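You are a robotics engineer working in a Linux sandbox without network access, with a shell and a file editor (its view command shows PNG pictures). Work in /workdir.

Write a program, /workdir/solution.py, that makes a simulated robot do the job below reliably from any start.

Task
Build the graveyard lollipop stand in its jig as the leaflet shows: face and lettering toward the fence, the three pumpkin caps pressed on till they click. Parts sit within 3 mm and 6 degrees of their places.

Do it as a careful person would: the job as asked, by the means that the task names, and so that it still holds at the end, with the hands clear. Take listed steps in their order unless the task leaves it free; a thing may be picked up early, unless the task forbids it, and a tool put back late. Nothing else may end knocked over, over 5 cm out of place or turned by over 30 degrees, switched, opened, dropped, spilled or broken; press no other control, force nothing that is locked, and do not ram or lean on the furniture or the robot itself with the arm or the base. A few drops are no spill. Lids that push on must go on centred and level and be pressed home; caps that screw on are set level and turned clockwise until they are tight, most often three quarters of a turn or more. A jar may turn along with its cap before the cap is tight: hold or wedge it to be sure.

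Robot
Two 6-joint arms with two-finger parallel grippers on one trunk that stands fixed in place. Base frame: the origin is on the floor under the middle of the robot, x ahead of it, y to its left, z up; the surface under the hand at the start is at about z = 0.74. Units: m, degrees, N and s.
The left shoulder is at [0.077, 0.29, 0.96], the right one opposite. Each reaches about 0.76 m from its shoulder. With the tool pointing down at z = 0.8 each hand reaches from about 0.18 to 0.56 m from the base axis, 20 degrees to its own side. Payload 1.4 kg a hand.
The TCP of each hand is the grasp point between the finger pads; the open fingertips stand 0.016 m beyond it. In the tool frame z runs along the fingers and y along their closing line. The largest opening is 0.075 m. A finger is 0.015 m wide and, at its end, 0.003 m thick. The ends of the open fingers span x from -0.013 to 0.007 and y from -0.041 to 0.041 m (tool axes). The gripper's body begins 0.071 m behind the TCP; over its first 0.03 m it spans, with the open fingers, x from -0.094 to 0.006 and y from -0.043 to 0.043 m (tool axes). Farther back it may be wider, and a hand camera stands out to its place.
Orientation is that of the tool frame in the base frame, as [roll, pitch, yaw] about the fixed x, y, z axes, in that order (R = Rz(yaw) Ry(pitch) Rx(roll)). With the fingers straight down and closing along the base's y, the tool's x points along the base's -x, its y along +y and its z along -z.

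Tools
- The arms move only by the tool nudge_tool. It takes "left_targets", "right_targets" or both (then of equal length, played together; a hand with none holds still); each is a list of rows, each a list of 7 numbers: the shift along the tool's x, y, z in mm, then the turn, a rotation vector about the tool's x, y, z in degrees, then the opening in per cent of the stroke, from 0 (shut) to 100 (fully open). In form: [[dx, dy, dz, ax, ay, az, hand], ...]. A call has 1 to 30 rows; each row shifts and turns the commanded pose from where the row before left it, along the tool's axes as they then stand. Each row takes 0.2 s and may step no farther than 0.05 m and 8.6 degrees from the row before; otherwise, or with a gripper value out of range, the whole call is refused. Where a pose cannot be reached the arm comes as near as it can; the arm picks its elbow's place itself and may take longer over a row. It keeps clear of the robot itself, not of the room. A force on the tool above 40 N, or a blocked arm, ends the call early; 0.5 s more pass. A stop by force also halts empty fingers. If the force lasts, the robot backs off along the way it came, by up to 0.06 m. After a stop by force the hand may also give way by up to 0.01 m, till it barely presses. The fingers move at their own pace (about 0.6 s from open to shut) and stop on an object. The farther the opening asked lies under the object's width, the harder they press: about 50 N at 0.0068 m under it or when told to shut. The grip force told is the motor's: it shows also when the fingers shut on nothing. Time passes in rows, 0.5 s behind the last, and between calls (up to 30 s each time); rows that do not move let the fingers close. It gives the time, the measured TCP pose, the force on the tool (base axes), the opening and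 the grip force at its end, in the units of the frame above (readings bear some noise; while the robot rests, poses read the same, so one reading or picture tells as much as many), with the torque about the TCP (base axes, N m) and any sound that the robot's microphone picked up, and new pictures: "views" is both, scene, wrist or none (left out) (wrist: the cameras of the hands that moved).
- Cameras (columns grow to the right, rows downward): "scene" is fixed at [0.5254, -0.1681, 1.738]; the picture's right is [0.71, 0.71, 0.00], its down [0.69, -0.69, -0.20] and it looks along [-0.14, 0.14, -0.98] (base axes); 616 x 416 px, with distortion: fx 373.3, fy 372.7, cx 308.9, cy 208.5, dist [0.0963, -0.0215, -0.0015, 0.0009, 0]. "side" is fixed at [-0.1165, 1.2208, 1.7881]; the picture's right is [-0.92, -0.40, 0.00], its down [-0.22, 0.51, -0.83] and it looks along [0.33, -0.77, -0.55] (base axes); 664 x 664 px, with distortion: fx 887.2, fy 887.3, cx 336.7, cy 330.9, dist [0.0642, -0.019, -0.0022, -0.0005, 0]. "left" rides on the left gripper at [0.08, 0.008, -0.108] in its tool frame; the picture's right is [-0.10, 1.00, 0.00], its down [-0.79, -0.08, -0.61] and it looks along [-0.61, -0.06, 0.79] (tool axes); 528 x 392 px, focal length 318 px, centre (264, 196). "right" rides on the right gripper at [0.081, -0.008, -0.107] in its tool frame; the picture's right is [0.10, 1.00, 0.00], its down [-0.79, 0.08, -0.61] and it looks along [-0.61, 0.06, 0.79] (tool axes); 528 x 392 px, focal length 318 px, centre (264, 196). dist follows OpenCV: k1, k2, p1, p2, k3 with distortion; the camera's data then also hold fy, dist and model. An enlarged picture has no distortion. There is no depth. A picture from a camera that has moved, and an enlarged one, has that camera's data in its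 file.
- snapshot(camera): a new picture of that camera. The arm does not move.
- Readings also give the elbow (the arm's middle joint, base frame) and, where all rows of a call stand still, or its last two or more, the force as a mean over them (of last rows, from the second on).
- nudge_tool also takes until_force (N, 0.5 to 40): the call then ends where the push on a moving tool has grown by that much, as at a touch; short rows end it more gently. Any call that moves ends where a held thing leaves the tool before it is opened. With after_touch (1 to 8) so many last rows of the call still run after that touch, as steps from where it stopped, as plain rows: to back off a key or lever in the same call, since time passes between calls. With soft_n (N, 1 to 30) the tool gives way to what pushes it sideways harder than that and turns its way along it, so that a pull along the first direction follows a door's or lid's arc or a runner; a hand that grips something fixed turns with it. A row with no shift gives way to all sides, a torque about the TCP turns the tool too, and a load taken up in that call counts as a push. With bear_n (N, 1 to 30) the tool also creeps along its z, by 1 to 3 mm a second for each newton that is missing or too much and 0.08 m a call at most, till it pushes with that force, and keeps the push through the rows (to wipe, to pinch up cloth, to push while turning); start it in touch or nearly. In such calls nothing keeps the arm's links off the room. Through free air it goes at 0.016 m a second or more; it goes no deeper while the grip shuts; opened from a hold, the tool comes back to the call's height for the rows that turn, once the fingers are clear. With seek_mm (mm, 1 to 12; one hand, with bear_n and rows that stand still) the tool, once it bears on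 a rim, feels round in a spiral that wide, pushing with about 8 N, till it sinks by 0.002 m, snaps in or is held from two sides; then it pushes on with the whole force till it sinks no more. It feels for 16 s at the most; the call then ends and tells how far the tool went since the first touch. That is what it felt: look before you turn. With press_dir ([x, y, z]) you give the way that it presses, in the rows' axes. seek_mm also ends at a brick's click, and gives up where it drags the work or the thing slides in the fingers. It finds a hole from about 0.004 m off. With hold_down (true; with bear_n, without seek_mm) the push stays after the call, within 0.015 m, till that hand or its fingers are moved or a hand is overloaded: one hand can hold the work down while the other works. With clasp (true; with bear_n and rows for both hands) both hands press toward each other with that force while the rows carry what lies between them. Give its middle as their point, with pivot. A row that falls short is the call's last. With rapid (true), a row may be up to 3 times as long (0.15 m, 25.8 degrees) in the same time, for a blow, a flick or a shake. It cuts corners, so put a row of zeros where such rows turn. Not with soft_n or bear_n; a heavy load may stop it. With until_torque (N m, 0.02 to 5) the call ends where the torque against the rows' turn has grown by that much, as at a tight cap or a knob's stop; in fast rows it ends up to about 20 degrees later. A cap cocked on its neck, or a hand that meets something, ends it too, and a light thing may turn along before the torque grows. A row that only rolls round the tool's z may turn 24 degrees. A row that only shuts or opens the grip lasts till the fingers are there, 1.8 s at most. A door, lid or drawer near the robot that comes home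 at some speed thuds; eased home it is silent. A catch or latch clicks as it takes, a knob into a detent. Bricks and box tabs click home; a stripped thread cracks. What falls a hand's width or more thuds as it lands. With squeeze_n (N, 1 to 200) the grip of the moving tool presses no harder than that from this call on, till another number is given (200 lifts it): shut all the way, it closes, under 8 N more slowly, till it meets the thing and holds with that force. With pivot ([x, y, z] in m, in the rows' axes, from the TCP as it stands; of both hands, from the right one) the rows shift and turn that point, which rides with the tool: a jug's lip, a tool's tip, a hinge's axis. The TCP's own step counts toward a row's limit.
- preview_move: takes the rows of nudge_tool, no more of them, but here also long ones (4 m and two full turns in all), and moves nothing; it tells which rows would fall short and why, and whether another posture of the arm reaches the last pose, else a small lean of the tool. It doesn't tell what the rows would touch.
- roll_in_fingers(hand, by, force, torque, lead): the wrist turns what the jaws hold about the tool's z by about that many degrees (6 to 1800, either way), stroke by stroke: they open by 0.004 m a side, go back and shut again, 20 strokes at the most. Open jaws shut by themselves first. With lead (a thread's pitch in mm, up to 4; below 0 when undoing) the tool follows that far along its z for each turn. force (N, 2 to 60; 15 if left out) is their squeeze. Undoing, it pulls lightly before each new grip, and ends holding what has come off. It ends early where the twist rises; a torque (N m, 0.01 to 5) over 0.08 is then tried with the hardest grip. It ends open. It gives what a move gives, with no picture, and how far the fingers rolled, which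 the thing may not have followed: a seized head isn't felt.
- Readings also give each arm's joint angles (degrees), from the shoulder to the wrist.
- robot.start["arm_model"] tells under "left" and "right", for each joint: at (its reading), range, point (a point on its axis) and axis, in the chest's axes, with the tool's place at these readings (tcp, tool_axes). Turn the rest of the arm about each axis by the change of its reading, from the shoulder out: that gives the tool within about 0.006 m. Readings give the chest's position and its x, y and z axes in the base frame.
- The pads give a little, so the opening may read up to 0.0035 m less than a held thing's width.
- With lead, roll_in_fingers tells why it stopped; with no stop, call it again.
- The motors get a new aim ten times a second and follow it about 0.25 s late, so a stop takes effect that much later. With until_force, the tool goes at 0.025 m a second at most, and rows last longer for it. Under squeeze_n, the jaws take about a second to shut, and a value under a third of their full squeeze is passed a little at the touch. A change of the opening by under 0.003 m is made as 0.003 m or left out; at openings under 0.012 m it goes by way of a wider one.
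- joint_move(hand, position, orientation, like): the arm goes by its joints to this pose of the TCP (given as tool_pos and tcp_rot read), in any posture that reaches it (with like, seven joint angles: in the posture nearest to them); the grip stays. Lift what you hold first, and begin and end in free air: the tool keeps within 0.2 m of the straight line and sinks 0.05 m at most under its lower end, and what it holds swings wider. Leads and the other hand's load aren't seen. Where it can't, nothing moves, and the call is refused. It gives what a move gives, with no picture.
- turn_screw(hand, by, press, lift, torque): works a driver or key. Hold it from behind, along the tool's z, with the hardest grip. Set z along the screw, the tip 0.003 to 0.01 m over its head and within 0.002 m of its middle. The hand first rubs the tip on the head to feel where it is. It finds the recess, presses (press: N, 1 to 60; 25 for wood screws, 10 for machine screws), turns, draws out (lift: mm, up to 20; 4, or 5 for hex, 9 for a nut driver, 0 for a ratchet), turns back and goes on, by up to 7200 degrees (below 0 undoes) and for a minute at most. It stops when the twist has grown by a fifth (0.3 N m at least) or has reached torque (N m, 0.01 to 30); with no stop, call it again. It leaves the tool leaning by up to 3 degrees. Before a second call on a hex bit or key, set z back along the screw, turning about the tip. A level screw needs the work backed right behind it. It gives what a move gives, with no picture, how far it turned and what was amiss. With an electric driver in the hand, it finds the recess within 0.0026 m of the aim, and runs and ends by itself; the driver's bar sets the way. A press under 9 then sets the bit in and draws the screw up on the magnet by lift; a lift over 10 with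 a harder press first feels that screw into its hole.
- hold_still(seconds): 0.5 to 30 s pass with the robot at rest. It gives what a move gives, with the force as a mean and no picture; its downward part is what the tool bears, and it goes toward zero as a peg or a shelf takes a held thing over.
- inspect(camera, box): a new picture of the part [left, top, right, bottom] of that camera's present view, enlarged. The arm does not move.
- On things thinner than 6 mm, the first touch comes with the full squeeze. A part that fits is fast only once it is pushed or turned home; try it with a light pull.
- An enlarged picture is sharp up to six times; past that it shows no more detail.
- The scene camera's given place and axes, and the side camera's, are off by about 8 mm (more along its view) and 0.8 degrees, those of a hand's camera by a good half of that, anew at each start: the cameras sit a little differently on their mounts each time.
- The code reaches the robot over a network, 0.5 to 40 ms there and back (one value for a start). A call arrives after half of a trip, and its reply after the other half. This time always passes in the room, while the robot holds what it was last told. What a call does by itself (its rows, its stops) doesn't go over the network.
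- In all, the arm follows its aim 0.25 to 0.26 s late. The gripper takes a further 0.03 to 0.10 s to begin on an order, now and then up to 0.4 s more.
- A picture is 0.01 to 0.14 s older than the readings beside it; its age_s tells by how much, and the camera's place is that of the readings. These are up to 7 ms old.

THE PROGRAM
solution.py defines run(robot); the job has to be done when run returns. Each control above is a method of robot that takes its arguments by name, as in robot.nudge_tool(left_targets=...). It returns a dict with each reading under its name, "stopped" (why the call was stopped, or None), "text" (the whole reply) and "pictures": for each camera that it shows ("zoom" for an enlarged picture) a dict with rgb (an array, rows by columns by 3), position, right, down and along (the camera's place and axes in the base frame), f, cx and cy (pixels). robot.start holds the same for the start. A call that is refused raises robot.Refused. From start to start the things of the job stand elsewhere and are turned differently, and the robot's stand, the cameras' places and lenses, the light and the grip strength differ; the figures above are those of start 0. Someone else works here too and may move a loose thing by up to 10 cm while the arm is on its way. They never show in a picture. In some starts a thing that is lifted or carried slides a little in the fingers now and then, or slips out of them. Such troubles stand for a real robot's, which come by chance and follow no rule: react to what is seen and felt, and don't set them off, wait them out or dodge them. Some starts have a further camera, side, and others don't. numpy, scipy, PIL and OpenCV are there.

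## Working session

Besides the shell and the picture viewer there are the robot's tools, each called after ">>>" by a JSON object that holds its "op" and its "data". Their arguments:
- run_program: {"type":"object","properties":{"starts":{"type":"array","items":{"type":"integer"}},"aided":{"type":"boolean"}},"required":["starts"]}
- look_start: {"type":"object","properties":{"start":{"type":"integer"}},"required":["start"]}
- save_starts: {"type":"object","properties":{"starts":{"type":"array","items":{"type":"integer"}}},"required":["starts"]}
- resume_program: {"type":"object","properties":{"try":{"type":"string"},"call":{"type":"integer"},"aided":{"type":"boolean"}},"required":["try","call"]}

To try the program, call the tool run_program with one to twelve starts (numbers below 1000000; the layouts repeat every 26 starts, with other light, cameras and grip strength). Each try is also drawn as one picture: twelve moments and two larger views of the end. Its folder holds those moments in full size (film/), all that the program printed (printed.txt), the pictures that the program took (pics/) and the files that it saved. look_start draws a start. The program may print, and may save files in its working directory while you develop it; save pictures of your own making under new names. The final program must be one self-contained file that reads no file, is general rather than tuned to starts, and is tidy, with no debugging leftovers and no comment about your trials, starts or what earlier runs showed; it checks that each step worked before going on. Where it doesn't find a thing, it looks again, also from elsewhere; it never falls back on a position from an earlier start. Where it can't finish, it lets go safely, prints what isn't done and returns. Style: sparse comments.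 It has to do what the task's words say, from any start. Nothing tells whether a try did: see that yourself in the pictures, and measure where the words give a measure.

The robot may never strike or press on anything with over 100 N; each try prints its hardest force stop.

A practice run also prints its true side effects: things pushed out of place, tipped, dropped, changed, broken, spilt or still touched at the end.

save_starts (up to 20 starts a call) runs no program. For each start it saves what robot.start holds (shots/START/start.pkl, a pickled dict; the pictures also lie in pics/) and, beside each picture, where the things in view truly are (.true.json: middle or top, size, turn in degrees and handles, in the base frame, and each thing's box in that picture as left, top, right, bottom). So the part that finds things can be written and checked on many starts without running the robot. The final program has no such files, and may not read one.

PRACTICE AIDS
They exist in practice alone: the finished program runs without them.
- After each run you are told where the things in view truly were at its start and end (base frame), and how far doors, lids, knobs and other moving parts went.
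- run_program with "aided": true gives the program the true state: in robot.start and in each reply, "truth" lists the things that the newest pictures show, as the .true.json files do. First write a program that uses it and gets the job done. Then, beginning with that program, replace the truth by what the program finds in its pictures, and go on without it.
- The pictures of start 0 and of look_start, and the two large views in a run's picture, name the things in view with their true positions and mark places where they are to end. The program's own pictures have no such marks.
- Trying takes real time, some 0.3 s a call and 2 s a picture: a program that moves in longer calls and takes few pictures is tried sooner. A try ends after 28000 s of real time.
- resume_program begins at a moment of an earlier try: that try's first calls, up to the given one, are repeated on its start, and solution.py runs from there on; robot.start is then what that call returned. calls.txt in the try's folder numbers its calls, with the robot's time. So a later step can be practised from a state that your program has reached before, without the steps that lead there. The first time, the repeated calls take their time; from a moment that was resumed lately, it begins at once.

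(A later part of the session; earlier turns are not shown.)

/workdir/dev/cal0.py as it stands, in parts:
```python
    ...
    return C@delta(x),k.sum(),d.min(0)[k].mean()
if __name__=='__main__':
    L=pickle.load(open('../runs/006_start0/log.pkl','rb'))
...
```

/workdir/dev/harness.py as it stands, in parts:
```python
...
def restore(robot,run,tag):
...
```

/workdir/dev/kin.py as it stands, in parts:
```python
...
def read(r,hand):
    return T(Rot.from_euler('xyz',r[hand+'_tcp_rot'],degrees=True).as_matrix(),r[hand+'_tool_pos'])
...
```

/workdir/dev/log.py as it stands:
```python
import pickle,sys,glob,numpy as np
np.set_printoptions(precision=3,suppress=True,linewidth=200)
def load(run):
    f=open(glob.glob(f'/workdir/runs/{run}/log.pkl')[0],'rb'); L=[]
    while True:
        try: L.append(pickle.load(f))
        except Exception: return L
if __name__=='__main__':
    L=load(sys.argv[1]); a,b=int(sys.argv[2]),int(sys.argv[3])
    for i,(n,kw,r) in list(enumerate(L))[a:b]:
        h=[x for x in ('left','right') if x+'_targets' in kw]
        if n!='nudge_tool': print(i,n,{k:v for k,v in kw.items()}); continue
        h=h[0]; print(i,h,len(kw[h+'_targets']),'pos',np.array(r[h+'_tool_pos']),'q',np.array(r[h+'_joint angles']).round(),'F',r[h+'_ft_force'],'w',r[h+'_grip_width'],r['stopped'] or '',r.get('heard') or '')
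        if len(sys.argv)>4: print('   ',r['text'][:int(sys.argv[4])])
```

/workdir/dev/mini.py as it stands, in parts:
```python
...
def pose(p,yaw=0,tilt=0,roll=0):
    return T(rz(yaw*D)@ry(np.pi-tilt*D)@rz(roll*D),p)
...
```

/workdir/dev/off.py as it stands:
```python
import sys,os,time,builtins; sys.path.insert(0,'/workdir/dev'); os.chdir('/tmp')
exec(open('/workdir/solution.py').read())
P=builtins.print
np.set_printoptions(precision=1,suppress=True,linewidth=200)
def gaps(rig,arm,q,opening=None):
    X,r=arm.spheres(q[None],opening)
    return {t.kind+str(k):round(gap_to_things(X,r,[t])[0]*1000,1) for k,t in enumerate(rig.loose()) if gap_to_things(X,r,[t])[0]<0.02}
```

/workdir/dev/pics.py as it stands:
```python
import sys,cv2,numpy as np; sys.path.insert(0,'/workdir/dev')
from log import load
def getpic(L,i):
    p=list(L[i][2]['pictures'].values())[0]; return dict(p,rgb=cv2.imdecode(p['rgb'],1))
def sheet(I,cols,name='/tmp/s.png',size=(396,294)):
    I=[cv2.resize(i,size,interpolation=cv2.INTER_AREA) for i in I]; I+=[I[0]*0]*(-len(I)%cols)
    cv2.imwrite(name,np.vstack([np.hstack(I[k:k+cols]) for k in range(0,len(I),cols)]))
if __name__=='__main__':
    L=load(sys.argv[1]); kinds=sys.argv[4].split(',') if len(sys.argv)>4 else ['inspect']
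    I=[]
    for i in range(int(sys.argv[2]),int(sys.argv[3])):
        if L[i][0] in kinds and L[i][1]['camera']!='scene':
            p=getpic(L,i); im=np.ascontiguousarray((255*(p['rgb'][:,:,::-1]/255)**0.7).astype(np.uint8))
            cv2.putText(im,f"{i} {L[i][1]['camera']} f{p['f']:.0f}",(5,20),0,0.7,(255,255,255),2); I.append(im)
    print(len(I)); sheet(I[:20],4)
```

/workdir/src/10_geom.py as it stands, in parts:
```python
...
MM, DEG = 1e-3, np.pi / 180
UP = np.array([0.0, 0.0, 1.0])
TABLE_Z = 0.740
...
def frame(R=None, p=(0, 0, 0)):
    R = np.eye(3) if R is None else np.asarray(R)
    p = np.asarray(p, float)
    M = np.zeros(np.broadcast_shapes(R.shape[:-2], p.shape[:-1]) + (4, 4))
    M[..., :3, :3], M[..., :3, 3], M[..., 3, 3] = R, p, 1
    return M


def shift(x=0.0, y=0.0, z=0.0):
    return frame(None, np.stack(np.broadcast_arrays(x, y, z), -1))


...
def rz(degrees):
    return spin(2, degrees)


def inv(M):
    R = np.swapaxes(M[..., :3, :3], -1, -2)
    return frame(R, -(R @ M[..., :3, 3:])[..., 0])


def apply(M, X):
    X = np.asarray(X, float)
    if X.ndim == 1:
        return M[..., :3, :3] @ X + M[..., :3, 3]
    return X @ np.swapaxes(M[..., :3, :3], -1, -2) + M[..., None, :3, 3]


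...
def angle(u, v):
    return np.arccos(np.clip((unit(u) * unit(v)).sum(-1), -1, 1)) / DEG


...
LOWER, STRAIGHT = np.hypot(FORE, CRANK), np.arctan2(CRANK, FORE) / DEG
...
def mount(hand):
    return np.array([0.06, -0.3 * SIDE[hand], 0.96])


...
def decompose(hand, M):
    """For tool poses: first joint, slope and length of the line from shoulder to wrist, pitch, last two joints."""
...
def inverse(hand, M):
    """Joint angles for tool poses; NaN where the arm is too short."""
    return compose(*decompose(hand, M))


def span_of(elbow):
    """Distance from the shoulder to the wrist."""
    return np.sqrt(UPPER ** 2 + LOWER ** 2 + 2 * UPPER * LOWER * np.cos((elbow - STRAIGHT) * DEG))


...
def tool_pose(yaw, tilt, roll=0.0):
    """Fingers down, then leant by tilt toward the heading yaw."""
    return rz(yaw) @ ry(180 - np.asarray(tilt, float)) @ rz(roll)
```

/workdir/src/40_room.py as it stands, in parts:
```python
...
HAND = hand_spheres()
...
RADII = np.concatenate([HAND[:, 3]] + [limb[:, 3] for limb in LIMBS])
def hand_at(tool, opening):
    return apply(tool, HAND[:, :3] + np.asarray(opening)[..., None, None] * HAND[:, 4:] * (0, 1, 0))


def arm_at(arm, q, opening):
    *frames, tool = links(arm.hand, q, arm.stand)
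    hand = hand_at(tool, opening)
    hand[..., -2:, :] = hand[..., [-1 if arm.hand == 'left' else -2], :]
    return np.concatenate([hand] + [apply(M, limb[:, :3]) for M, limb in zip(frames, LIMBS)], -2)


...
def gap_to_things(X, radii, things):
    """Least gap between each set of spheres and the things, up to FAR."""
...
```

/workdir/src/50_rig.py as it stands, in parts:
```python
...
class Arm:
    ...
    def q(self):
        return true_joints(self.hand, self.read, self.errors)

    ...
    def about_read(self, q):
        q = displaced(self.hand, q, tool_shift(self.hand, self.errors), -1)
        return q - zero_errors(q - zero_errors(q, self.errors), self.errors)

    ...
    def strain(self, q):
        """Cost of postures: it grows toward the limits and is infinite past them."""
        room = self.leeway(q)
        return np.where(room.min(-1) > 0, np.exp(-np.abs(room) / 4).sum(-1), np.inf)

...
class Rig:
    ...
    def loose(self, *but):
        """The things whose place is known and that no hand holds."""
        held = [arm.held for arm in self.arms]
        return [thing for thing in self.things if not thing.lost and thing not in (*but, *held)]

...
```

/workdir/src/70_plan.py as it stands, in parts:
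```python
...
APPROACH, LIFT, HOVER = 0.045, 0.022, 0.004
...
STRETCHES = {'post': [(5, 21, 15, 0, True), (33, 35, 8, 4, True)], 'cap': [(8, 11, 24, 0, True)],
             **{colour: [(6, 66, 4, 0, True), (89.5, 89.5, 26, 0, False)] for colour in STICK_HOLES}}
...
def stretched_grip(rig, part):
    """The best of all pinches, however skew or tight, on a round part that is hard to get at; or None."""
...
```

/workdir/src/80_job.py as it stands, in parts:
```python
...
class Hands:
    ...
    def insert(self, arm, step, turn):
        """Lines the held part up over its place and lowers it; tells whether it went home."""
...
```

```bash
cd /workdir && python3 dev/pics.py 054_start528 143 260 inspect,snapshot; sed -n 1,200p src/40_room.py
```

```text
16
# --------------------------------------------------------------- clearance

FAR = 0.025
WIDE = 0.075


class Thing:
    """Something in the room; it counts as lost while its place is not known."""

    def __init__(self, kind, pose=None, shape=None):
        self.kind, self.pose, self.shape = kind, pose, shape or SHAPES[kind]
        self.lost = pose is None
        self.racked = self.handled = self.slipped = False
        self.past = self.evidence = None

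    def put(self, pose):
        self.pose, self.lost = pose, False


def fixture(pose, x, y, z, kind='fixture'):
    return Thing(kind, pose, Shape([('wood', block(x, y, z))]))


def zone(pose, x, y, z):
    """Space to keep out of; unlike a fixture it hides nothing."""
    return fixture(pose, x, y, z, 'zone')


def hand_spheres():
    """Rows of x, y, z, radius, and the side to which the sphere moves as the hand opens."""
    rows = []
    for z in (14.5, 11.5, 7.5, 2.5, -4, -11, -19, -29, -41, -56):
        r = np.interp(-z, (-16, 0, 13, 40, 56), (1.5, 3.25, 4.75, 9.5, 13.5))
        back = np.interp(-z, (-16, 32, 53), (-6, -50, -94))
        rows += [(x, side * r, z, r, side * 500) for x in np.linspace(back + r, 6 - r, 5) for side in (-1, 1)]
    rows += [(x, y, -78, 14, 0) for x in np.linspace(-85, -3, 5) for y in np.linspace(-34, 34, 4)]
    rows += [(-44, 0, z, 33, 0) for z in (-112, -140, -168, -196)]
    rows += [(x, 0, -122, 12, 0) for x in (-5, 10, 25, 40, 55, 70)]
    rows += [(87, y, -119, 17, 0) for y in (-9, 9)]
    return np.array(rows) * MM


HAND = hand_spheres()
LIMBS = [np.array(rows) * MM for rows in (
    [(0, 0, 100, 45), (0, 0, 180, 45), (0, 0, 264, 65)],
    [(-60, 0, z, 40) for z in (20, 75, 130, 185)],
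    [(0, 0, 0, 45), (0, 0, 74, 38), (-40, 0, 74, 38), (-68, 0, 74, 38)])]
OUTERMOST = np.union1d(ConvexHull(HAND[:, :3] + WIDE * HAND[:, 4:] * (0, 1, 0)).vertices, np.arange(20, len(HAND), 7))
RADII = np.concatenate([HAND[:, 3]] + [limb[:, 3] for limb in LIMBS])


def hand_at(tool, opening):
    return apply(tool, HAND[:, :3] + np.asarray(opening)[..., None, None] * HAND[:, 4:] * (0, 1, 0))


def arm_at(arm, q, opening):
    *frames, tool = links(arm.hand, q, arm.stand)
    hand = hand_at(tool, opening)
    hand[..., -2:, :] = hand[..., [-1 if arm.hand == 'left' else -2], :]
    return np.concatenate([hand] + [apply(M, limb[:, :3]) for M, limb in zip(frames, LIMBS)], -2)


def gap_to_own_arm(hand, q):
    """Gap that is left before the robot would hold the hand off its own upper arm and mount."""
    upper, _, _, tool = links(hand, q)
    X = hand_at(np.eye(4), WIDE)[OUTERMOST]
    on_arm, on_mount = apply(inv(upper) @ tool, X), apply(tool, X) - mount(hand)
    gaps = np.minimum(norm(on_arm - np.clip(on_arm, 0, (0, 0, UPPER)), axis=-1) - 0.048,
                      norm(on_mount - np.clip(on_mount, (0, 0, -0.11), 0), axis=-1) - 0.065)
    return (gaps - HAND[OUTERMOST, 3]).min(-1)


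def gap_to_things(X, radii, things):
    """Least gap between each set of spheres and the things, up to FAR."""
    if len(X) > 600:
        return np.concatenate([gap_to_things(batch, radii, things) for batch in np.array_split(X, len(X) // 600 + 1)])
    gap = np.full(len(X), FAR)
    if not len(X):
        return gap
    flat = X.reshape(-1, 3).astype(np.float32)
    tree = cKDTree(flat, balanced_tree=False, compact_nodes=False, leafsize=64)
    for thing in things:
        shape = thing.shape
        near = np.array(tree.query_ball_point(apply(thing.pose, shape.middle), shape.radius + radii.max() + FAR), int)
        local = apply(inv(thing.pose), flat[near].reshape(-1, 3))
        row, r = near // X.shape[1], radii[near % X.shape[1]]
        close = outside(local, shape.low, shape.high) - r < np.maximum(gap[row], 0)
        np.minimum.at(gap, row[close], shape.distance(local[close]) - r[close])
    return gap


def gap_to_spheres(X, radii, Y, other_radii):
    """Least gap between each set of spheres and the spheres Y."""
    gap = np.empty(len(X))
    for i in range(0, len(X), 40):
        A = X[i:i + 40]
        squares = (A * A).sum(-1)[..., None] + (Y * Y).sum(-1) - 2 * A @ Y.T
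        gap[i:i + 40] = ((np.sqrt(np.maximum(squares, 0)) - other_radii).min(-1) - radii).min(-1)
    return gap


def gap_to_room(X, radii, things):
    return np.minimum(gap_to_things(X, radii, things), (X[..., 2] - radii).min(-1) - TABLE_Z + 2 * MM)


def shaded(origin, X, Y, radii):
    """Which of the points X lie behind one of the spheres Y, seen from origin."""
    rays, to = unit(X - origin), Y - origin
    along = rays @ to.T
    return (((to * to).sum(1) - along ** 2 < radii ** 2) & (along > 0)
            & (along < norm(X - origin, axis=1)[:, None])).any(1)
```

View /tmp/s.png

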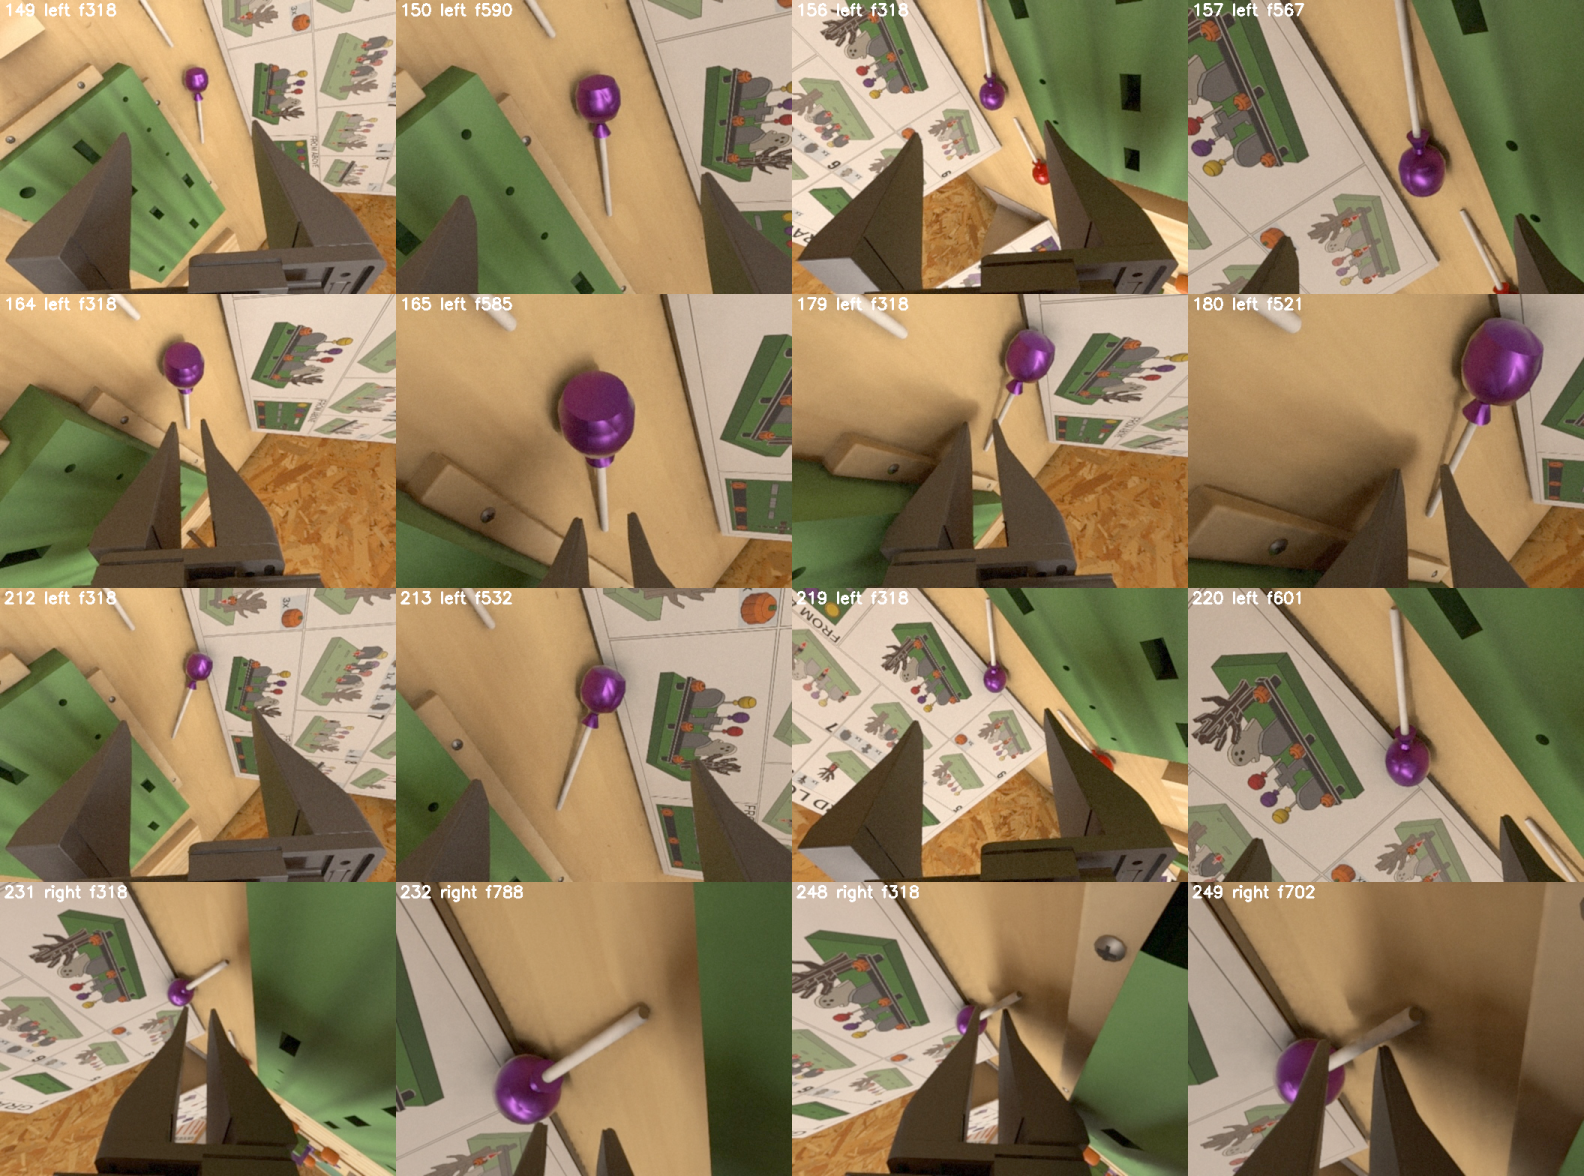

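```bash
cd /workdir; cat src/10_geom.py | sed -n 95,260p; grep -n "def surroundings" -A28 src/*.py | cut -d- -f3- | cut -c1-150
```

```text
def angle(u, v):
    return np.arccos(np.clip((unit(u) * unit(v)).sum(-1), -1, 1)) / DEG


def heading(M):
    return np.arctan2(M[1, 0], M[0, 0]) / DEG


def swing(u, v):
    """The smallest rotation that takes direction u to v."""
    return motion(np.r_[0, 0, 0, unit(np.cross(u, v)) * angle(u, v) * DEG])


def between(A, B, n):
    """n poses on the straight way from A to B, the last being B."""
    return A @ motion(np.arange(1, n + 1)[:, None] / n * twist(inv(A) @ B))


def adjoint(M):
    R = M[:3, :3]
    return np.block([[R, np.cross(M[:3, 3], R.T).T], [np.zeros((3, 3)), R]])


def grid(*axes):
    return [a.ravel() for a in np.meshgrid(*axes, indexing='ij')]


def box_points(low, high):
    return np.array(list(itertools.product(*zip(low, high))))


class Guess:
    """An uncertain pose: about @ motion(root @ z) @ inv(about) @ pose, z being unit noise."""

    def __init__(self, pose, mm=0.0, degrees=0.0, about=None):
        self.pose = pose
        self.about = frame(None, pose[:3, 3]) if about is None else about
        self.root = np.diag(np.r_[np.broadcast_to(mm, 3) * MM, np.broadcast_to(degrees, 3) * DEG])

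    def at(self, z):
        return self.about @ motion(z @ self.root.T) @ inv(self.about) @ self.pose

    def gain(self):
        return adjoint(self.about) @ self.root

    def narrowed(self, z, cov):
        new = Guess(self.at(z), about=self.about)
        new.root = self.root @ np.linalg.cholesky(cov + 1e-12 * np.eye(6))
        return new

    def spread(self, point):
        """Largest standard deviation of a point that rides on the pose."""
        A = self.gain()
        return norm(A[:3] + np.cross(A[3:].T, point).T, 2)


# -------------------------------------------------------------- kinematics

SIDE = {'left': -1, 'right': 1}
Q_LOW = np.array([-148.0, -88, 2, -88, 2, -118])
Q_HIGH = np.array([173.0, 118, 175, 88, 178, 118])
SHOULDER, UPPER, FORE, CRANK, WRIST, REACH, ASIDE = 0.02, 0.264, 0.245, 0.06, 0.074, 0.1665, 0.044
LOWER, STRAIGHT = np.hypot(FORE, CRANK), np.arctan2(CRANK, FORE) / DEG
LENS = {'left': shift(0.0797, 0.008, -0.1073) @ rz(95.7) @ rx(-37.86),
        'right': shift(0.0795, -0.0077, -0.1076) @ rz(84.5) @ rx(-37.86)}


def mount(hand):
    return np.array([0.06, -0.3 * SIDE[hand], 0.96])


def links(hand, q, stand=np.eye(4)):
    """Frames of upper arm, forearm, wrist and tool."""
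    s = SIDE[hand]
    q = np.moveaxis(np.asarray(q, float), -1, 0)
    upper = stand @ frame(None, mount(hand)) @ rz(s * q[0]) @ shift(SHOULDER) @ ry(q[1])
    fore = upper @ shift(z=UPPER) @ ry(q[2])
    wrist = fore @ shift(-CRANK, 0, FORE) @ ry(q[3])
    tool = wrist @ shift(z=WRIST) @ rx(s * (q[4] - 90)) @ rz(s * q[5]) @ shift(ASIDE, 0, REACH)
    return upper, fore, wrist, tool


def forward(hand, q, stand=np.eye(4)):
    return links(hand, q, stand)[3]


def decompose(hand, M):
    """For tool poses: first joint, slope and length of the line from shoulder to wrist, pitch, last two joints."""
    s = SIDE[hand]
    w = apply(M, [-ASIDE, 0, -REACH]) - mount(hand)
    turn = np.arctan2(w[..., 1], w[..., 0]) / DEG
    R = rz(-turn) @ M
    lean = np.arcsin(np.clip(-R[..., 1, 2], -1, 1)) / DEG
    pitch = np.arctan2(R[..., 0, 2], R[..., 2, 2]) / DEG % 360
    R = rx(-lean) @ ry(-pitch) @ R
    roll = np.arctan2(R[..., 1, 0], R[..., 0, 0]) / DEG
    u = np.hypot(w[..., 0], w[..., 1]) - SHOULDER - WRIST * np.sin(pitch * DEG)
    v = w[..., 2] - WRIST * np.cos(pitch * DEG)
    return s * turn, np.arctan2(u, v), np.hypot(u, v), pitch, 90 + s * lean, s * roll


def compose(first, slope, length, pitch, fifth, sixth):
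    k = (length ** 2 - UPPER ** 2 - LOWER ** 2) / (2 * UPPER * LOWER)
    bend = np.arccos(np.where(np.abs(k) <= 1, k, np.nan))
    lift = (slope - np.arctan2(LOWER * np.sin(bend), UPPER + LOWER * np.cos(bend))) / DEG
    elbow = bend / DEG + STRAIGHT
    return np.stack([first, lift, elbow, pitch - lift - elbow, fifth, sixth], -1)


def inverse(hand, M):
    """Joint angles for tool poses; NaN where the arm is too short."""
    return compose(*decompose(hand, M))


def span_of(elbow):
    """Distance from the shoulder to the wrist."""
    return np.sqrt(UPPER ** 2 + LOWER ** 2 + 2 * UPPER * LOWER * np.cos((elbow - STRAIGHT) * DEG))


def drawn_in(hand, M):
    """Tool poses, brought nearer where the arm would be too straight to follow them well."""
    first, slope, length, *rest = decompose(hand, M)
    longest = np.full_like(length, span_of(STRAIGHT + 9))
    return np.where((length > longest)[:, None, None], forward(hand, compose(first, slope, longest, *rest)), M)


def displaced(hand, q, by, sign=1):
    """Joint angles with the tool shifted. Along a nearly straight arm the shift fades away."""
    first, slope, length, *rest = decompose(hand, frame(None, sign * by) @ forward(hand, q))
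    before, soft = span_of(q[..., 2]), 2 * MM + 0.7 * np.maximum(by[..., 0], 0)
    slack = soft * np.log1p(np.expm1((UPPER + LOWER - before) / soft) * np.exp((before - length) / soft))
    return compose(first, slope, UPPER + LOWER - np.maximum(slack, 1e-9), *rest)


def wrist_radius(q):
    """How far the wrist stands before the first joint's axis."""
    leans = np.cumsum(q[..., 1:4], -1) - (0, STRAIGHT, 0)
    return SHOULDER + np.sin(leans * DEG) @ (UPPER, LOWER, WRIST)


def jacobian(hand, q):
    """Shift and turn of the tool, in base axes, per radian of each joint."""
    tool = forward(hand, q)
    moved = twist(inv(tool) @ forward(hand, q + 0.01 * np.eye(6))) / (0.01 * DEG)
    return np.c_[moved[:, :3] @ tool[:3, :3].T, moved[:, 3:] @ tool[:3, :3].T].T


def gravity(q):
    """Rough load on each joint, N m."""
    wrist = 1.5 * np.sin(q[..., 1:4].sum(-1) * DEG)
    elbow = wrist + 5.1 * np.sin((q[..., 1] + q[..., 2] - STRAIGHT) * DEG)
    shoulder = elbow + 8.5 * np.sin(q[..., 1] * DEG)
    zero = np.zeros_like(wrist)
    return np.stack([zero, shoulder, elbow, wrist, zero, zero], -1)


def tool_pose(yaw, tilt, roll=0.0):
    """Fingers down, then leant by tilt toward the heading yaw."""
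    return rz(yaw) @ ry(180 - np.asarray(tilt, float)) @ rz(roll)


src/60_bench.py:42:def surroundings(base):
    """The jig, the wall and the other kit."""
    return [zone(base, (-84, 84), (-104, 104), (-30, -10)), zone(base, (-50, 50), (-144, 144), (-30, -10)),
            zone(base, (-500, 500), (-520, -420), (-30, 900)), *(zone(base, *box) for box in OTHER_KIT)]
```

```bash
cd /workdir && sed -n 1,42p src/60_bench.py; grep -n "TABLE_Z *=" src/*.py; grep -n "'base'" src/20_shapes.py; cat > /tmp/a.py <<'E'
import sys; sys.path.insert(0,'/workdir/dev')
exec(open('/workdir/dev/rep.py').read())
import builtins
P=builtins.print
for run in ('054_start528','054_start788','054_start533'):
    job=restore(None,run,'w'); rig=job.rig
    part=[p for p in job.survey.parts if p.kind=='purple'][0]
    P(run,'base',rig.base.pose[:3,3].round(3),'tip',(apply(inv(rig.base.pose)@part.pose,[0,0,0])*1000).round(),'ball',(apply(inv(rig.base.pose)@part.pose,[0,0,.09])*1000).round())
    keep=dict(STRETCHES)
    for st in keep['purple']:
      for arm in list(rig.arms):
        STRETCHES['purple']=[st]; arms=rig.arms; rig.arms=[arm]
        g=stretched_grip(rig,part); rig.arms=arms
        if not g: P(arm.hand,st,None); continue
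        T=part.pose@g.pose; q=arm.inverse(np.array([T,T@shift(z=-.012),T@shift(z=-.035),shift(z=LIFT)@T]))
        X=arm_at(arm,q,g.width+g.play)
        things=rig.loose(part)
        gaps={ (t.kind,i): round(gap_to_things(X,RADII,[t]).min()*1000,1) for i,t in enumerate(things)}
        P(arm.hand,st,'read',arm.about_read(q[0]).round(),'strain',arm.strain(q).round(2),'tilt',round(angle(T[:3,2],-UP)),'play',round(g.play*1000),'skew',round(90-angle(T[:3,1],part.pose[:3,2])),'closing slope',round(90-angle(T[:3,1],UP)),'at',(apply(inv(g.pose),[0,0,.09])*1000).round())
        P('    own',(gap_to_things(X,RADII,[part])*1000).round(1),'table',round(((X[...,2]-RADII).min()-TABLE_Z)*1000,1),{k:v for k,v in gaps.items() if v<12})
    STRETCHES['purple']=keep['purple']
E
python3 /tmp/a.py
```

```text
# ------------------------------------------------------------------- bench

STICK_DEPTH = 20
BENCH = (-0.37, 0.24), (-0.42, 0.54)
OTHER_KIT = [((-160, 110), (372, 490), (-30, 30)), ((-160, 400), (490, 800), (-30, 50)),
             ((150, 500), (395, 800), (-30, 320))]
RACK_PLACES = {kind: shift(*np.array(place) * MM) for kind, place in {
    'round': (-103.5, -40, 0), 'pointed': (-103.5, 40, 0), 'cross': (-34.5, -40, 0), 'ghost': (-34.5, 40, 0),
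    'pegged': (34.5, 0, 0), 'forked': (102.5, 0, -13.5)}.items()}


class Step:
    """A part's place on the base, how far above it the way in begins, and the steps whose parts it goes onto."""

    def __init__(self, kind, place, z, rise, on=(), turn=0):
        self.kind, self.rise, self.on = kind, rise * MM, on
        self.at = shift(place[0] * MM, place[1] * MM, z * MM) @ rz(turn)
        self.part = None
        self.done = self.clicked = self.doubted = False
        self.relays = self.reseats = 0

    def goal(self, base):
        if len(self.on) == 1:
            return self.on[0].part.pose @ inv(self.on[0].at) @ self.at
        if self.on:
            tops = apply(inv(base), [apply(step.part.pose, (0, 0, step.part.shape.high[2])) for step in self.on])
            along = tops[-1] - tops[0]
            return base @ shift(*tops.mean(0)[:2], self.at[2, 3]) @ rz(-np.arctan2(along[0], along[1]) / DEG)
        return base @ self.at


def leaflet_steps():
    pegged = Step('pegged', SLOTS['pegged'], 0, 15)
    posts = [Step('post', place, 0, 14) for place in POST_HOLES]
    return ([pegged, Step('forked', SLOTS['pegged'], 0, 128, [pegged], 90)]
            + [Step(kind, place, -STICK_DEPTH, STICK_DEPTH) for kind, place in STICK_HOLES.items()]
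            + [Step(kind, SLOTS[kind], 0, 15) for kind in ('ghost', 'round', 'pointed', 'cross')]
            + posts + [Step('rail', POST_HOLES[1], 22, 20, posts)]
            + [Step('cap', place, 31, 11, [post]) for place, post in zip(POST_HOLES, posts)])


def surroundings(base):
src/10_geom.py:21:TABLE_Z = 0.740
121:    'base': Shape([('green', block((-70, 70), (-130, 130), (-26, 0)))],
054_start528 base [ 0.6   -0.034  0.768] tip [102. -15. -26.] ball [127.  71. -15.]
left (6, 66, 4, 0, True) read [ 22.  89.  22.  20.  68. -84.] strain [0.85 0.16 0.04 0.58] tilt 50 play 6 skew 4 closing slope 45 at [29.  2. -4.]
    own [ 2.2  2.4 15.2  9.2] table 1.2 {('base', 3): np.float64(1.3), ('zone', 4): np.float64(3.2)}
right (6, 66, 4, 0, True) read [ 24.  89.  21.  19.  79. -52.] strain [0.95 0.22 0.05 0.82] tilt 51 play 6 skew 0 closing slope -31 at [-43.   2.  44.]
    own [ 1.5  5.7 23.6 14.1] table 0.4 {('base', 3): np.float64(-0.2), ('zone', 4): np.float64(-0.3), ('zone', 5): np.float64(11.7)}
left (89.5, 89.5, 26, 0, False) read [21. 89. 21. 18. 98. 58.] strain [0.93 0.15 0.04 0.69] tilt 51 play 9 skew 31 closing slope -36 at [ 1.  1. 12.]
    own [ 2.9  5.4 21.7 -0.7] table -2.4 {('base', 3): np.float64(1.0), ('zone', 4): np.float64(1.5), ('zone', 5): np.float64(11.4)}
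right (89.5, 89.5, 26, 0, False) None
054_start788 base [ 0.6   -0.034  0.768] tip [101. -15. -26.] ball [126.  71. -15.]
left (6, 66, 4, 0, True) None
right (6, 66, 4, 0, True) None
left (89.5, 89.5, 26, 0, False) read [ 18.  88.  24.  13.  67. -42.] strain [0.73 0.15 0.04 0.56] tilt 57 play 10 skew 44 closing slope 22 at [ 4. -2. 13.]
    own [ 1.8  5.7 22.1  6.2] table 3.6 {('base', 3): np.float64(1.6), ('zone', 4): np.float64(3.4), ('tray', 12): np.float64(1.6)}
right (89.5, 89.5, 26, 0, False) None
054_start533 base [ 0.6   -0.086  0.768] tip [ 79.  67. -26.] ball [146.   8. -15.]
left (6, 66, 4, 0, True) None
right (6, 66, 4, 0, True) read [18. 87. 26. 18. 94. 53.] strain [0.6  0.17 0.04 0.54] tilt 51 play 20 skew -6 closing slope 37 at [-22.  -5.  23.]
    own [ 3.4  8.7 25.   6.6] table -0.8 {('base', 3): np.float64(2.7), ('zone', 4): np.float64(3.9)}
left (89.5, 89.5, 26, 0, False) None
right (89.5, 89.5, 26, 0, False) read [17. 89. 22. 17. 99. 59.] strain [0.91 0.22 0.05 0.78] tilt 54 play 12 skew 0 closing slope 40 at [ 3. -2. 14.]
    own [ 3.5  6.1 23.3  1.2] table -1.2 {('base', 3): np.float64(2.3), ('zone', 4): np.float64(7.1)}
```

```bash
cd /workdir && grep -n "^FINGER\|^PALM" -A4 src/*.py | cut -c1-190; cat > /tmp/b.py <<'E'
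import sys; sys.path.insert(0,'/workdir/dev')
exec(open('/workdir/dev/rep.py').read())
import builtins,time
from scipy.optimize import differential_evolution as DE
P=builtins.print
def margins(arm,part,things,st,x):
    first,last,width,risk,swings=st
    tools=tool_pose(*x[:,:3].T); tools[:,:3,3]=apply(part.pose,x[:,3:4]*MM*UP); tools=tools@shift(*-x[:,4:7].T*MM)
    H=hand_at(tools,(width+x[:,7])*MM); H[...,-2:,:]=H[...,[-1 if arm.hand=='left' else -2],:]
    r=HAND[:,3]
    room=gap_to_things(H,r,things); table=(H[...,2]-r).min(-1)-TABLE_Z+3.5*MM
    own=gap_to_things(H,r,[part])
    length=decompose(arm.hand,inv(arm.stand)@tools)[2]
    skew=np.abs(90-angle(tools[:,:3,1],part.pose[:3,2]))
    return np.c_[room/MM,table/MM,own/MM,(span_of(STRAIGHT+8)-length)/MM, (30-skew) if swings else 0*skew+30],tools,H
def best(arm,part,things,st,side):
    toward=part.pose[:3,3]-mount(arm.hand); b=np.arctan2(toward[1],toward[0])/DEG
    low=np.array([b-60,20,min(0,118*side),st[0],-2,-8,4,6]); high=np.array([b+60,85,max(0,118*side),st[1]+1e-3,2,8,11,40])
    r=DE(lambda x:-margins(arm,part,things,st,x.T)[0].min(1),list(zip(low,high)),vectorized=True,updating='deferred',popsize=12,maxiter=120,tol=1e-3,polish=False,seed=1)
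    m,T,H=margins(arm,part,things,st,r.x[None])
    g=gap_to_things(H[0][:,None],np.zeros(1),things); g=np.array([gap_to_things(H[0][k][None,None],HAND[k:k+1,3],things)[0] for k in range(len(HAND))])
    lim=np.flatnonzero(g<g.min()+1e-3)
    P(' ',arm.hand,st[2],side,'m',m[0].round(1),'x',(r.x-np.r_[b,np.zeros(7)]).round(),[tuple(int(v) for v in (HAND[k,:4]*1000).round()) for k in lim][:5])
if __name__=='__main__':
  for run in ('054_start528','054_start533'):
    job=restore(None,run,'w'); rig=job.rig
    part=[p for p in job.survey.parts if p.kind=='purple'][0]; things=[t for t in rig.loose(part) if gap_to_things(part.pose[None,None,:3,3],np.array([0.2]),[t])[0]<0.02]
    P(run)
    for st in STRETCHES['purple']:
      for arm in rig.arms:
        for side in (-1,1): best(arm,part,things,st,side)
E
time python3 /tmp/b.py
```

```text
src/20_shapes.py:152:FINGER = Shape(made_of('black', [
src/20_shapes.py-153-    [(-5, 0, 16), (6, 0, 16), (-4, 3, 16), (6, 3, 16), (-33, 0, -13), (6, 0, -13), (-30, 9.5, -13), (6, 9.5, -13)],
src/20_shapes.py-154-    [(-33, 0, -13), (6, 0, -13), (-30, 9.5, -13), (6, 9.5, -13),
src/20_shapes.py-155-     (-60, 1, -40), (6, 1, -40), (-60, 19, -40), (6, 19, -40)],
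src/20_shapes.py-156-    [(-60, 1, -40), (6, 1, -40), (-60, 19, -40), (6, 19, -40)] + block((-94, 6), (2, 27), (-68, -53))]))
src/20_shapes.py:157:PALM = Shape(made_of('black', [block((-94, 6), (-43, 43), (-87, -63)), block((-94, -16), (-28, 28), (-200, -87)),
src/20_shapes.py-158-                               block((-16, 100), (-18, 18), (-134, -116))]))
src/20_shapes.py-159-
src/20_shapes.py-160-
054_start528
  left 4 -1 m [-0.3  5.6 -0.3 -0.3 19.4] x [ 14.  46. -94.  59.  -1.   2.  11.   6.] [(-18, 10, -41, 10), (-4, 10, -41, 10), (-80, 14, -56, 14), (-62, 14, -56, 14), (-44, 14, -56, 14)]
  left 4 1 m [ 1.   4.6  1.   1.  22.7] x [-17.  51.  68.  61.   2.  -2.  11.   8.] [(-30, -8, -29, 8), (-18, -10, -41, 10), (-4, -10, -41, 10), (-8, -14, -56, 14)]
  right 4 -1 m [-0.3  5.5 -0.1 -0.1 20.6] x [ 26.  57. -49.  58.   2.   3.  11.   7.] [(-4, 10, -41, 10), (-8, 14, -56, 14), (-3, 34, -78, 14)]
  right 4 1 m [-2.   2.5 -2.1 -1.8 -1.3] x [-30.  46.  69.  16.   2.  -8.  10.   6.] [(0, -6, -19, 6), (-2, -8, -29, 8), (-4, -10, -41, 10)]
  left 26 -1 m [ 0.9  2.   0.9  0.9 30. ] x [ 21.  52. -50.  90.   2.   1.  11.   6.] [(-4, 10, -41, 10), (-8, 14, -56, 14), (87, -9, -119, 17), (87, 9, -119, 17)]
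  left 26 1 m [ 1.   3.1  1.   1.  30. ] x [-19.  59.  23.  90.   2.  -1.  11.   6.] [(-4, -10, -41, 10), (70, 0, -122, 12), (87, -9, -119, 17), (87, 9, -119, 17)]
  right 26 -1 m [-6.2  5.6 -4.7 -6.2 30. ] x [ 18.  62. -51.  90.   2.   8.  11.   6.] [(-8, 14, -56, 14), (87, -9, -119, 17), (87, 9, -119, 17)]
  right 26 1 m [-6.8  5.  -5.8 -6.8 30. ] x [ 6. 63. 64. 90.  2. -8. 11.  6.] [(-8, -14, -56, 14), (-3, -34, -78, 14), (87, -9, -119, 17), (87, 9, -119, 17)]
054_start533
  left 4 -1 m [-4.4  7.5 -3.  -4.4 -4.4] x [ 25.  52. -90.  38.   2.   8.  11.   6.] [(-30, 8, -29, 8), (-21, 8, -29, 8), (-11, 8, -29, 8), (-2, 8, -29, 8), (-59, 10, -41, 10)]
  left 4 1 m [-3.7  5.3 -3.3 -3.7  4.6] x [-15.  57.  42.  32.   2.  -8.  11.   6.] [(-2, -8, -29, 8), (-4, -10, -41, 10), (87, -9, -119, 17), (87, 9, -119, 17)]
  right 4 -1 m [1.9 1.8 1.9 2.  5.7] x [ 22.  47. -72.  64.  -1.   1.  11.  13.] [(-40, 8, -29, 8), (-31, 10, -41, 10), (-8, 14, -56, 14)]
  right 4 1 m [ 2.8  2.4  2.4  2.4 25.8] x [-26.  50.  52.  65.   2.  -1.  11.  15.] [(-4, -10, -41, 10), (-8, -14, -56, 14)]
  left 26 -1 m [-18.7 -16.1  -6.2 -18.8  30. ] x [ 14.  74. -89.  90.   2.  -4.  11.  18.] [(-64, 34, -78, 14), (-44, 34, -78, 14), (-24, 11, -78, 14), (-24, 34, -78, 14), (-3, 11, -78, 14)]
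  left 26 1 m [-18.7 -16.5  -6.  -18.7  30. ] x [-17.  73.  89.  90.   2.   5.  11.  18.] [(-85, -34, -78, 14), (-85, -11, -78, 14), (-64, -34, -78, 14), (-64, -11, -78, 14), (-44, -34, -78, 14)]
  right 26 -1 m [ 0.9  0.9  0.9  0.9 30. ] x [ 15.  49. -77.  90.   2.   2.  11.   6.] [(-45, 10, -41, 10), (-26, 14, -56, 14)]
  right 26 1 m [ 1.5  1.5  1.5  1.7 30. ] x [-20.  54.  54.  90.   2.  -5.  11.  12.] [(87, -9, -119, 17), (87, 9, -119, 17)]
real	0m35.077s
user	1m8.594s
sys	0m0.355s
```

```bash
cd /workdir && cat > /tmp/c.py <<'E'
exec(open('/tmp/b.py').read().split("if __name__")[0])
job=restore(None,'054_start528','w'); rig=job.rig
part=[p for p in job.survey.parts if p.kind=='purple'][0]; things=[t for t in rig.loose(part) if t.kind!='red' and gap_to_things(part.pose[None,None,:3,3],np.array([0.2]),[t])[0]<0.02]
P0=part.pose.copy(); tip=frame(None,P0[:3,3])
for turn in (-20,-10,10,18):
    part.pose=tip@rz(turn)@inv(tip)@P0
    P('ball',(apply(inv(rig.base.pose)@part.pose,[0,0,.09])*1000).round())
    for st in STRETCHES['purple']:
        for side in (-1,1): best(rig.arms[0],part,things,st,side)
for dy in (0.015,0.03,0.06):
    part.pose=shift(0,dy)@P0
    P('ball',(apply(inv(rig.base.pose)@part.pose,[0,0,.09])*1000).round())
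    for st in STRETCHES['purple']:
        for side in (-1,1): best(rig.arms[0],part,things,st,side)
E
OMP_NUM_THREADS=1 python3 /tmp/c.py | cut -c1-110; ls shots | tr '\n' ' '
```

```text
ball [155.  57. -15.]
  left 4 -1 m [-2.1  8.  -2.  -2.1  8.1] x [ 21.  55. -90.  61.   2.   8.  11.  13.] [(-8, 14, -56, 14), (-85,
  left 4 1 m [-2.5 10.7 -2.6 -2.6 24.3] x [-11.  55.  89.  63.   2.  -8.  10.   6.] [(-59, -10, -41, 10), (-45
  left 26 -1 m [-2.5  2.8 -2.4 -2.5 30. ] x [ 22.  57. -90.  90.   2.   8.  11.  12.] [(-26, 14, -56, 14), (-8
  left 26 1 m [-1.7  1.9 -1.7 -1.7 30. ] x [-18.  64.  65.  90.   2.  -8.  11.  13.] [(-44, -14, -56, 14), (-8
ball [141.  65. -15.]
  left 4 -1 m [-0.6  6.2 -0.6 -0.6 12.7] x [ 20.  50. -90.  59.   2.   3.  11.   6.] [(-44, 14, -56, 14), (-26
  left 4 1 m [-2.   7.8 -2.1 -0.2 -1.8] x [-13.  58.  55.  65.   2.  -6.   9.   6.] [(-3, -34, -78, 14)]
  left 26 -1 m [ 0.7  0.9  0.7  0.7 30. ] x [ 11.  58. -61.  90.   2.   8.  11.  18.] [(-8, 14, -56, 14), (-3,
  left 26 1 m [-0.7  1.7 -0.7 -0.7 30. ] x [-18.  56.  65.  90.   2.  -4.  11.   6.] [(-26, -14, -56, 14), (-8
ball [112.  74. -15.]
  left 4 -1 m [-1.9  7.3 -2.  -1.9 -2. ] x [ 28.  52. -49.  58.   1.   8.  10.   6.] [(87, -9, -119, 17), (87,
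  left 4 1 m [ 0.4  5.3  0.4  0.4 22.6] x [-17.  49.  58.  61.   2.  -2.  11.   7.] [(0, -6, -19, 6), (-11, -8
  left 26 -1 m [ 1.9 10.3  1.9  2.1 30. ] x [-1. 53. -2. 90.  2. -6. 11. 36.] [(2, -4, -4, 4), (87, -9, -119, 
  left 26 1 m [ 1.6 10.2  1.6  1.6 30. ] x [ 0. 53.  0. 90.  2. -8.  9. 40.] [(2, -4, -4, 4), (87, -9, -119, 1
ball [ 99.  75. -15.]
  left 4 -1 m [-1.6  6.9 -1.6 -1.5 29.3] x [ 24.  41. -90.  56.  -2.   5.  11.   6.] [(2, 4, -4, 4), (-40, 8, 
  left 4 1 m [-1.1  4.8 -1.1 -1.1 29.1] x [-29.  51.  51.  60.   2.  -4.   8.   6.] [(-9, -4, -4, 4), (-5, -5,
  left 26 -1 m [ 2.   2.2  2.   2.1 30. ] x [-12.  53. -21.  90.   2.  -7.  11.  19.] [(4, -2, 8, 2), (3, -3, 
  left 26 1 m [-1.2 10.8 -1.2 -1.1 30. ] x [ 0. 48.  0. 90.  2. -7. 11. 14.] [(3, -3, 2, 3)]
ball [127.  86. -15.]
  left 4 -1 m [ 0.5  4.8  0.4  0.5 18.2] x [ 14.  44. -95.  59.  -1.   2.  11.   7.] [(-18, 10, -41, 10), (-4,
  left 4 1 m [ 1.7  4.1  1.7  1.8 22.9] x [-20.  50.  66.  60.   2.  -2.  11.  10.] [(-30, -8, -29, 8), (-21, 
  left 26 -1 m [ 1.9  1.8  1.8  1.8 30. ] x [ 21.  51. -48.  90.   2.   2.  11.   9.] [(-4, 10, -41, 10), (-8,
  left 26 1 m [ 1.6  1.9  1.8  1.7 30. ] x [-22.  59.  21.  90.   2.  -0.  11.   6.] [(-4, -10, -41, 10), (70,
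ball [127. 101. -15.]
  left 4 -1 m [ 1.   4.2  1.   1.1 16.2] x [ 15.  42. -96.  57.   0.   3.  11.   9.] [(-31, 10, -41, 10), (-18
  left 4 1 m [ 2.4  3.5  2.4  2.4 24.2] x [-24.  49.  65.  58.   2.  -0.  11.   7.] [(-30, -8, -29, 8), (-21, 
  left 26 -1 m [ 2.1  2.1  2.1  2.1 30. ] x [ 16.  50. -45.  90.   2.   1.  11.   8.] [(87, -9, -119, 17), (87
  left 26 1 m [ 2.1  2.9  2.1  2.1 30. ] x [-36.  63.  37.  90.   2.  -1.  11.   6.] [(-18, -10, -41, 10), (-8
ball [127. 131. -15.]
  left 4 -1 m [ 2.2  3.6  2.2  2.3 14.8] x [ 19.  39. -92.  55.   1.   3.  11.  12.] [(-31, 10, -41, 10), (-18
  left 4 1 m [ 3.3  3.3  3.3  3.4 25.3] x [-28.  47.  64.  59.   2.  -3.  11.  13.] [(-19, -5, -11, 5), (-32, 
  left 26 -1 m [ 5.1  5.1  5.4  5.1 30. ] x [  1.  52. -23.  90.   2.   7.  11.  26.] [(87, -9, -119, 17), (87
  left 26 1 m [ 4.8  4.8  4.8  5.1 30. ] x [-27.  57.  19.  90.   2.   1.  11.  17.] [(70, 0, -122, 12), (87, 
0 1 10 11 12 13 14 15 2 3 4 5 6 7 8 9 
```

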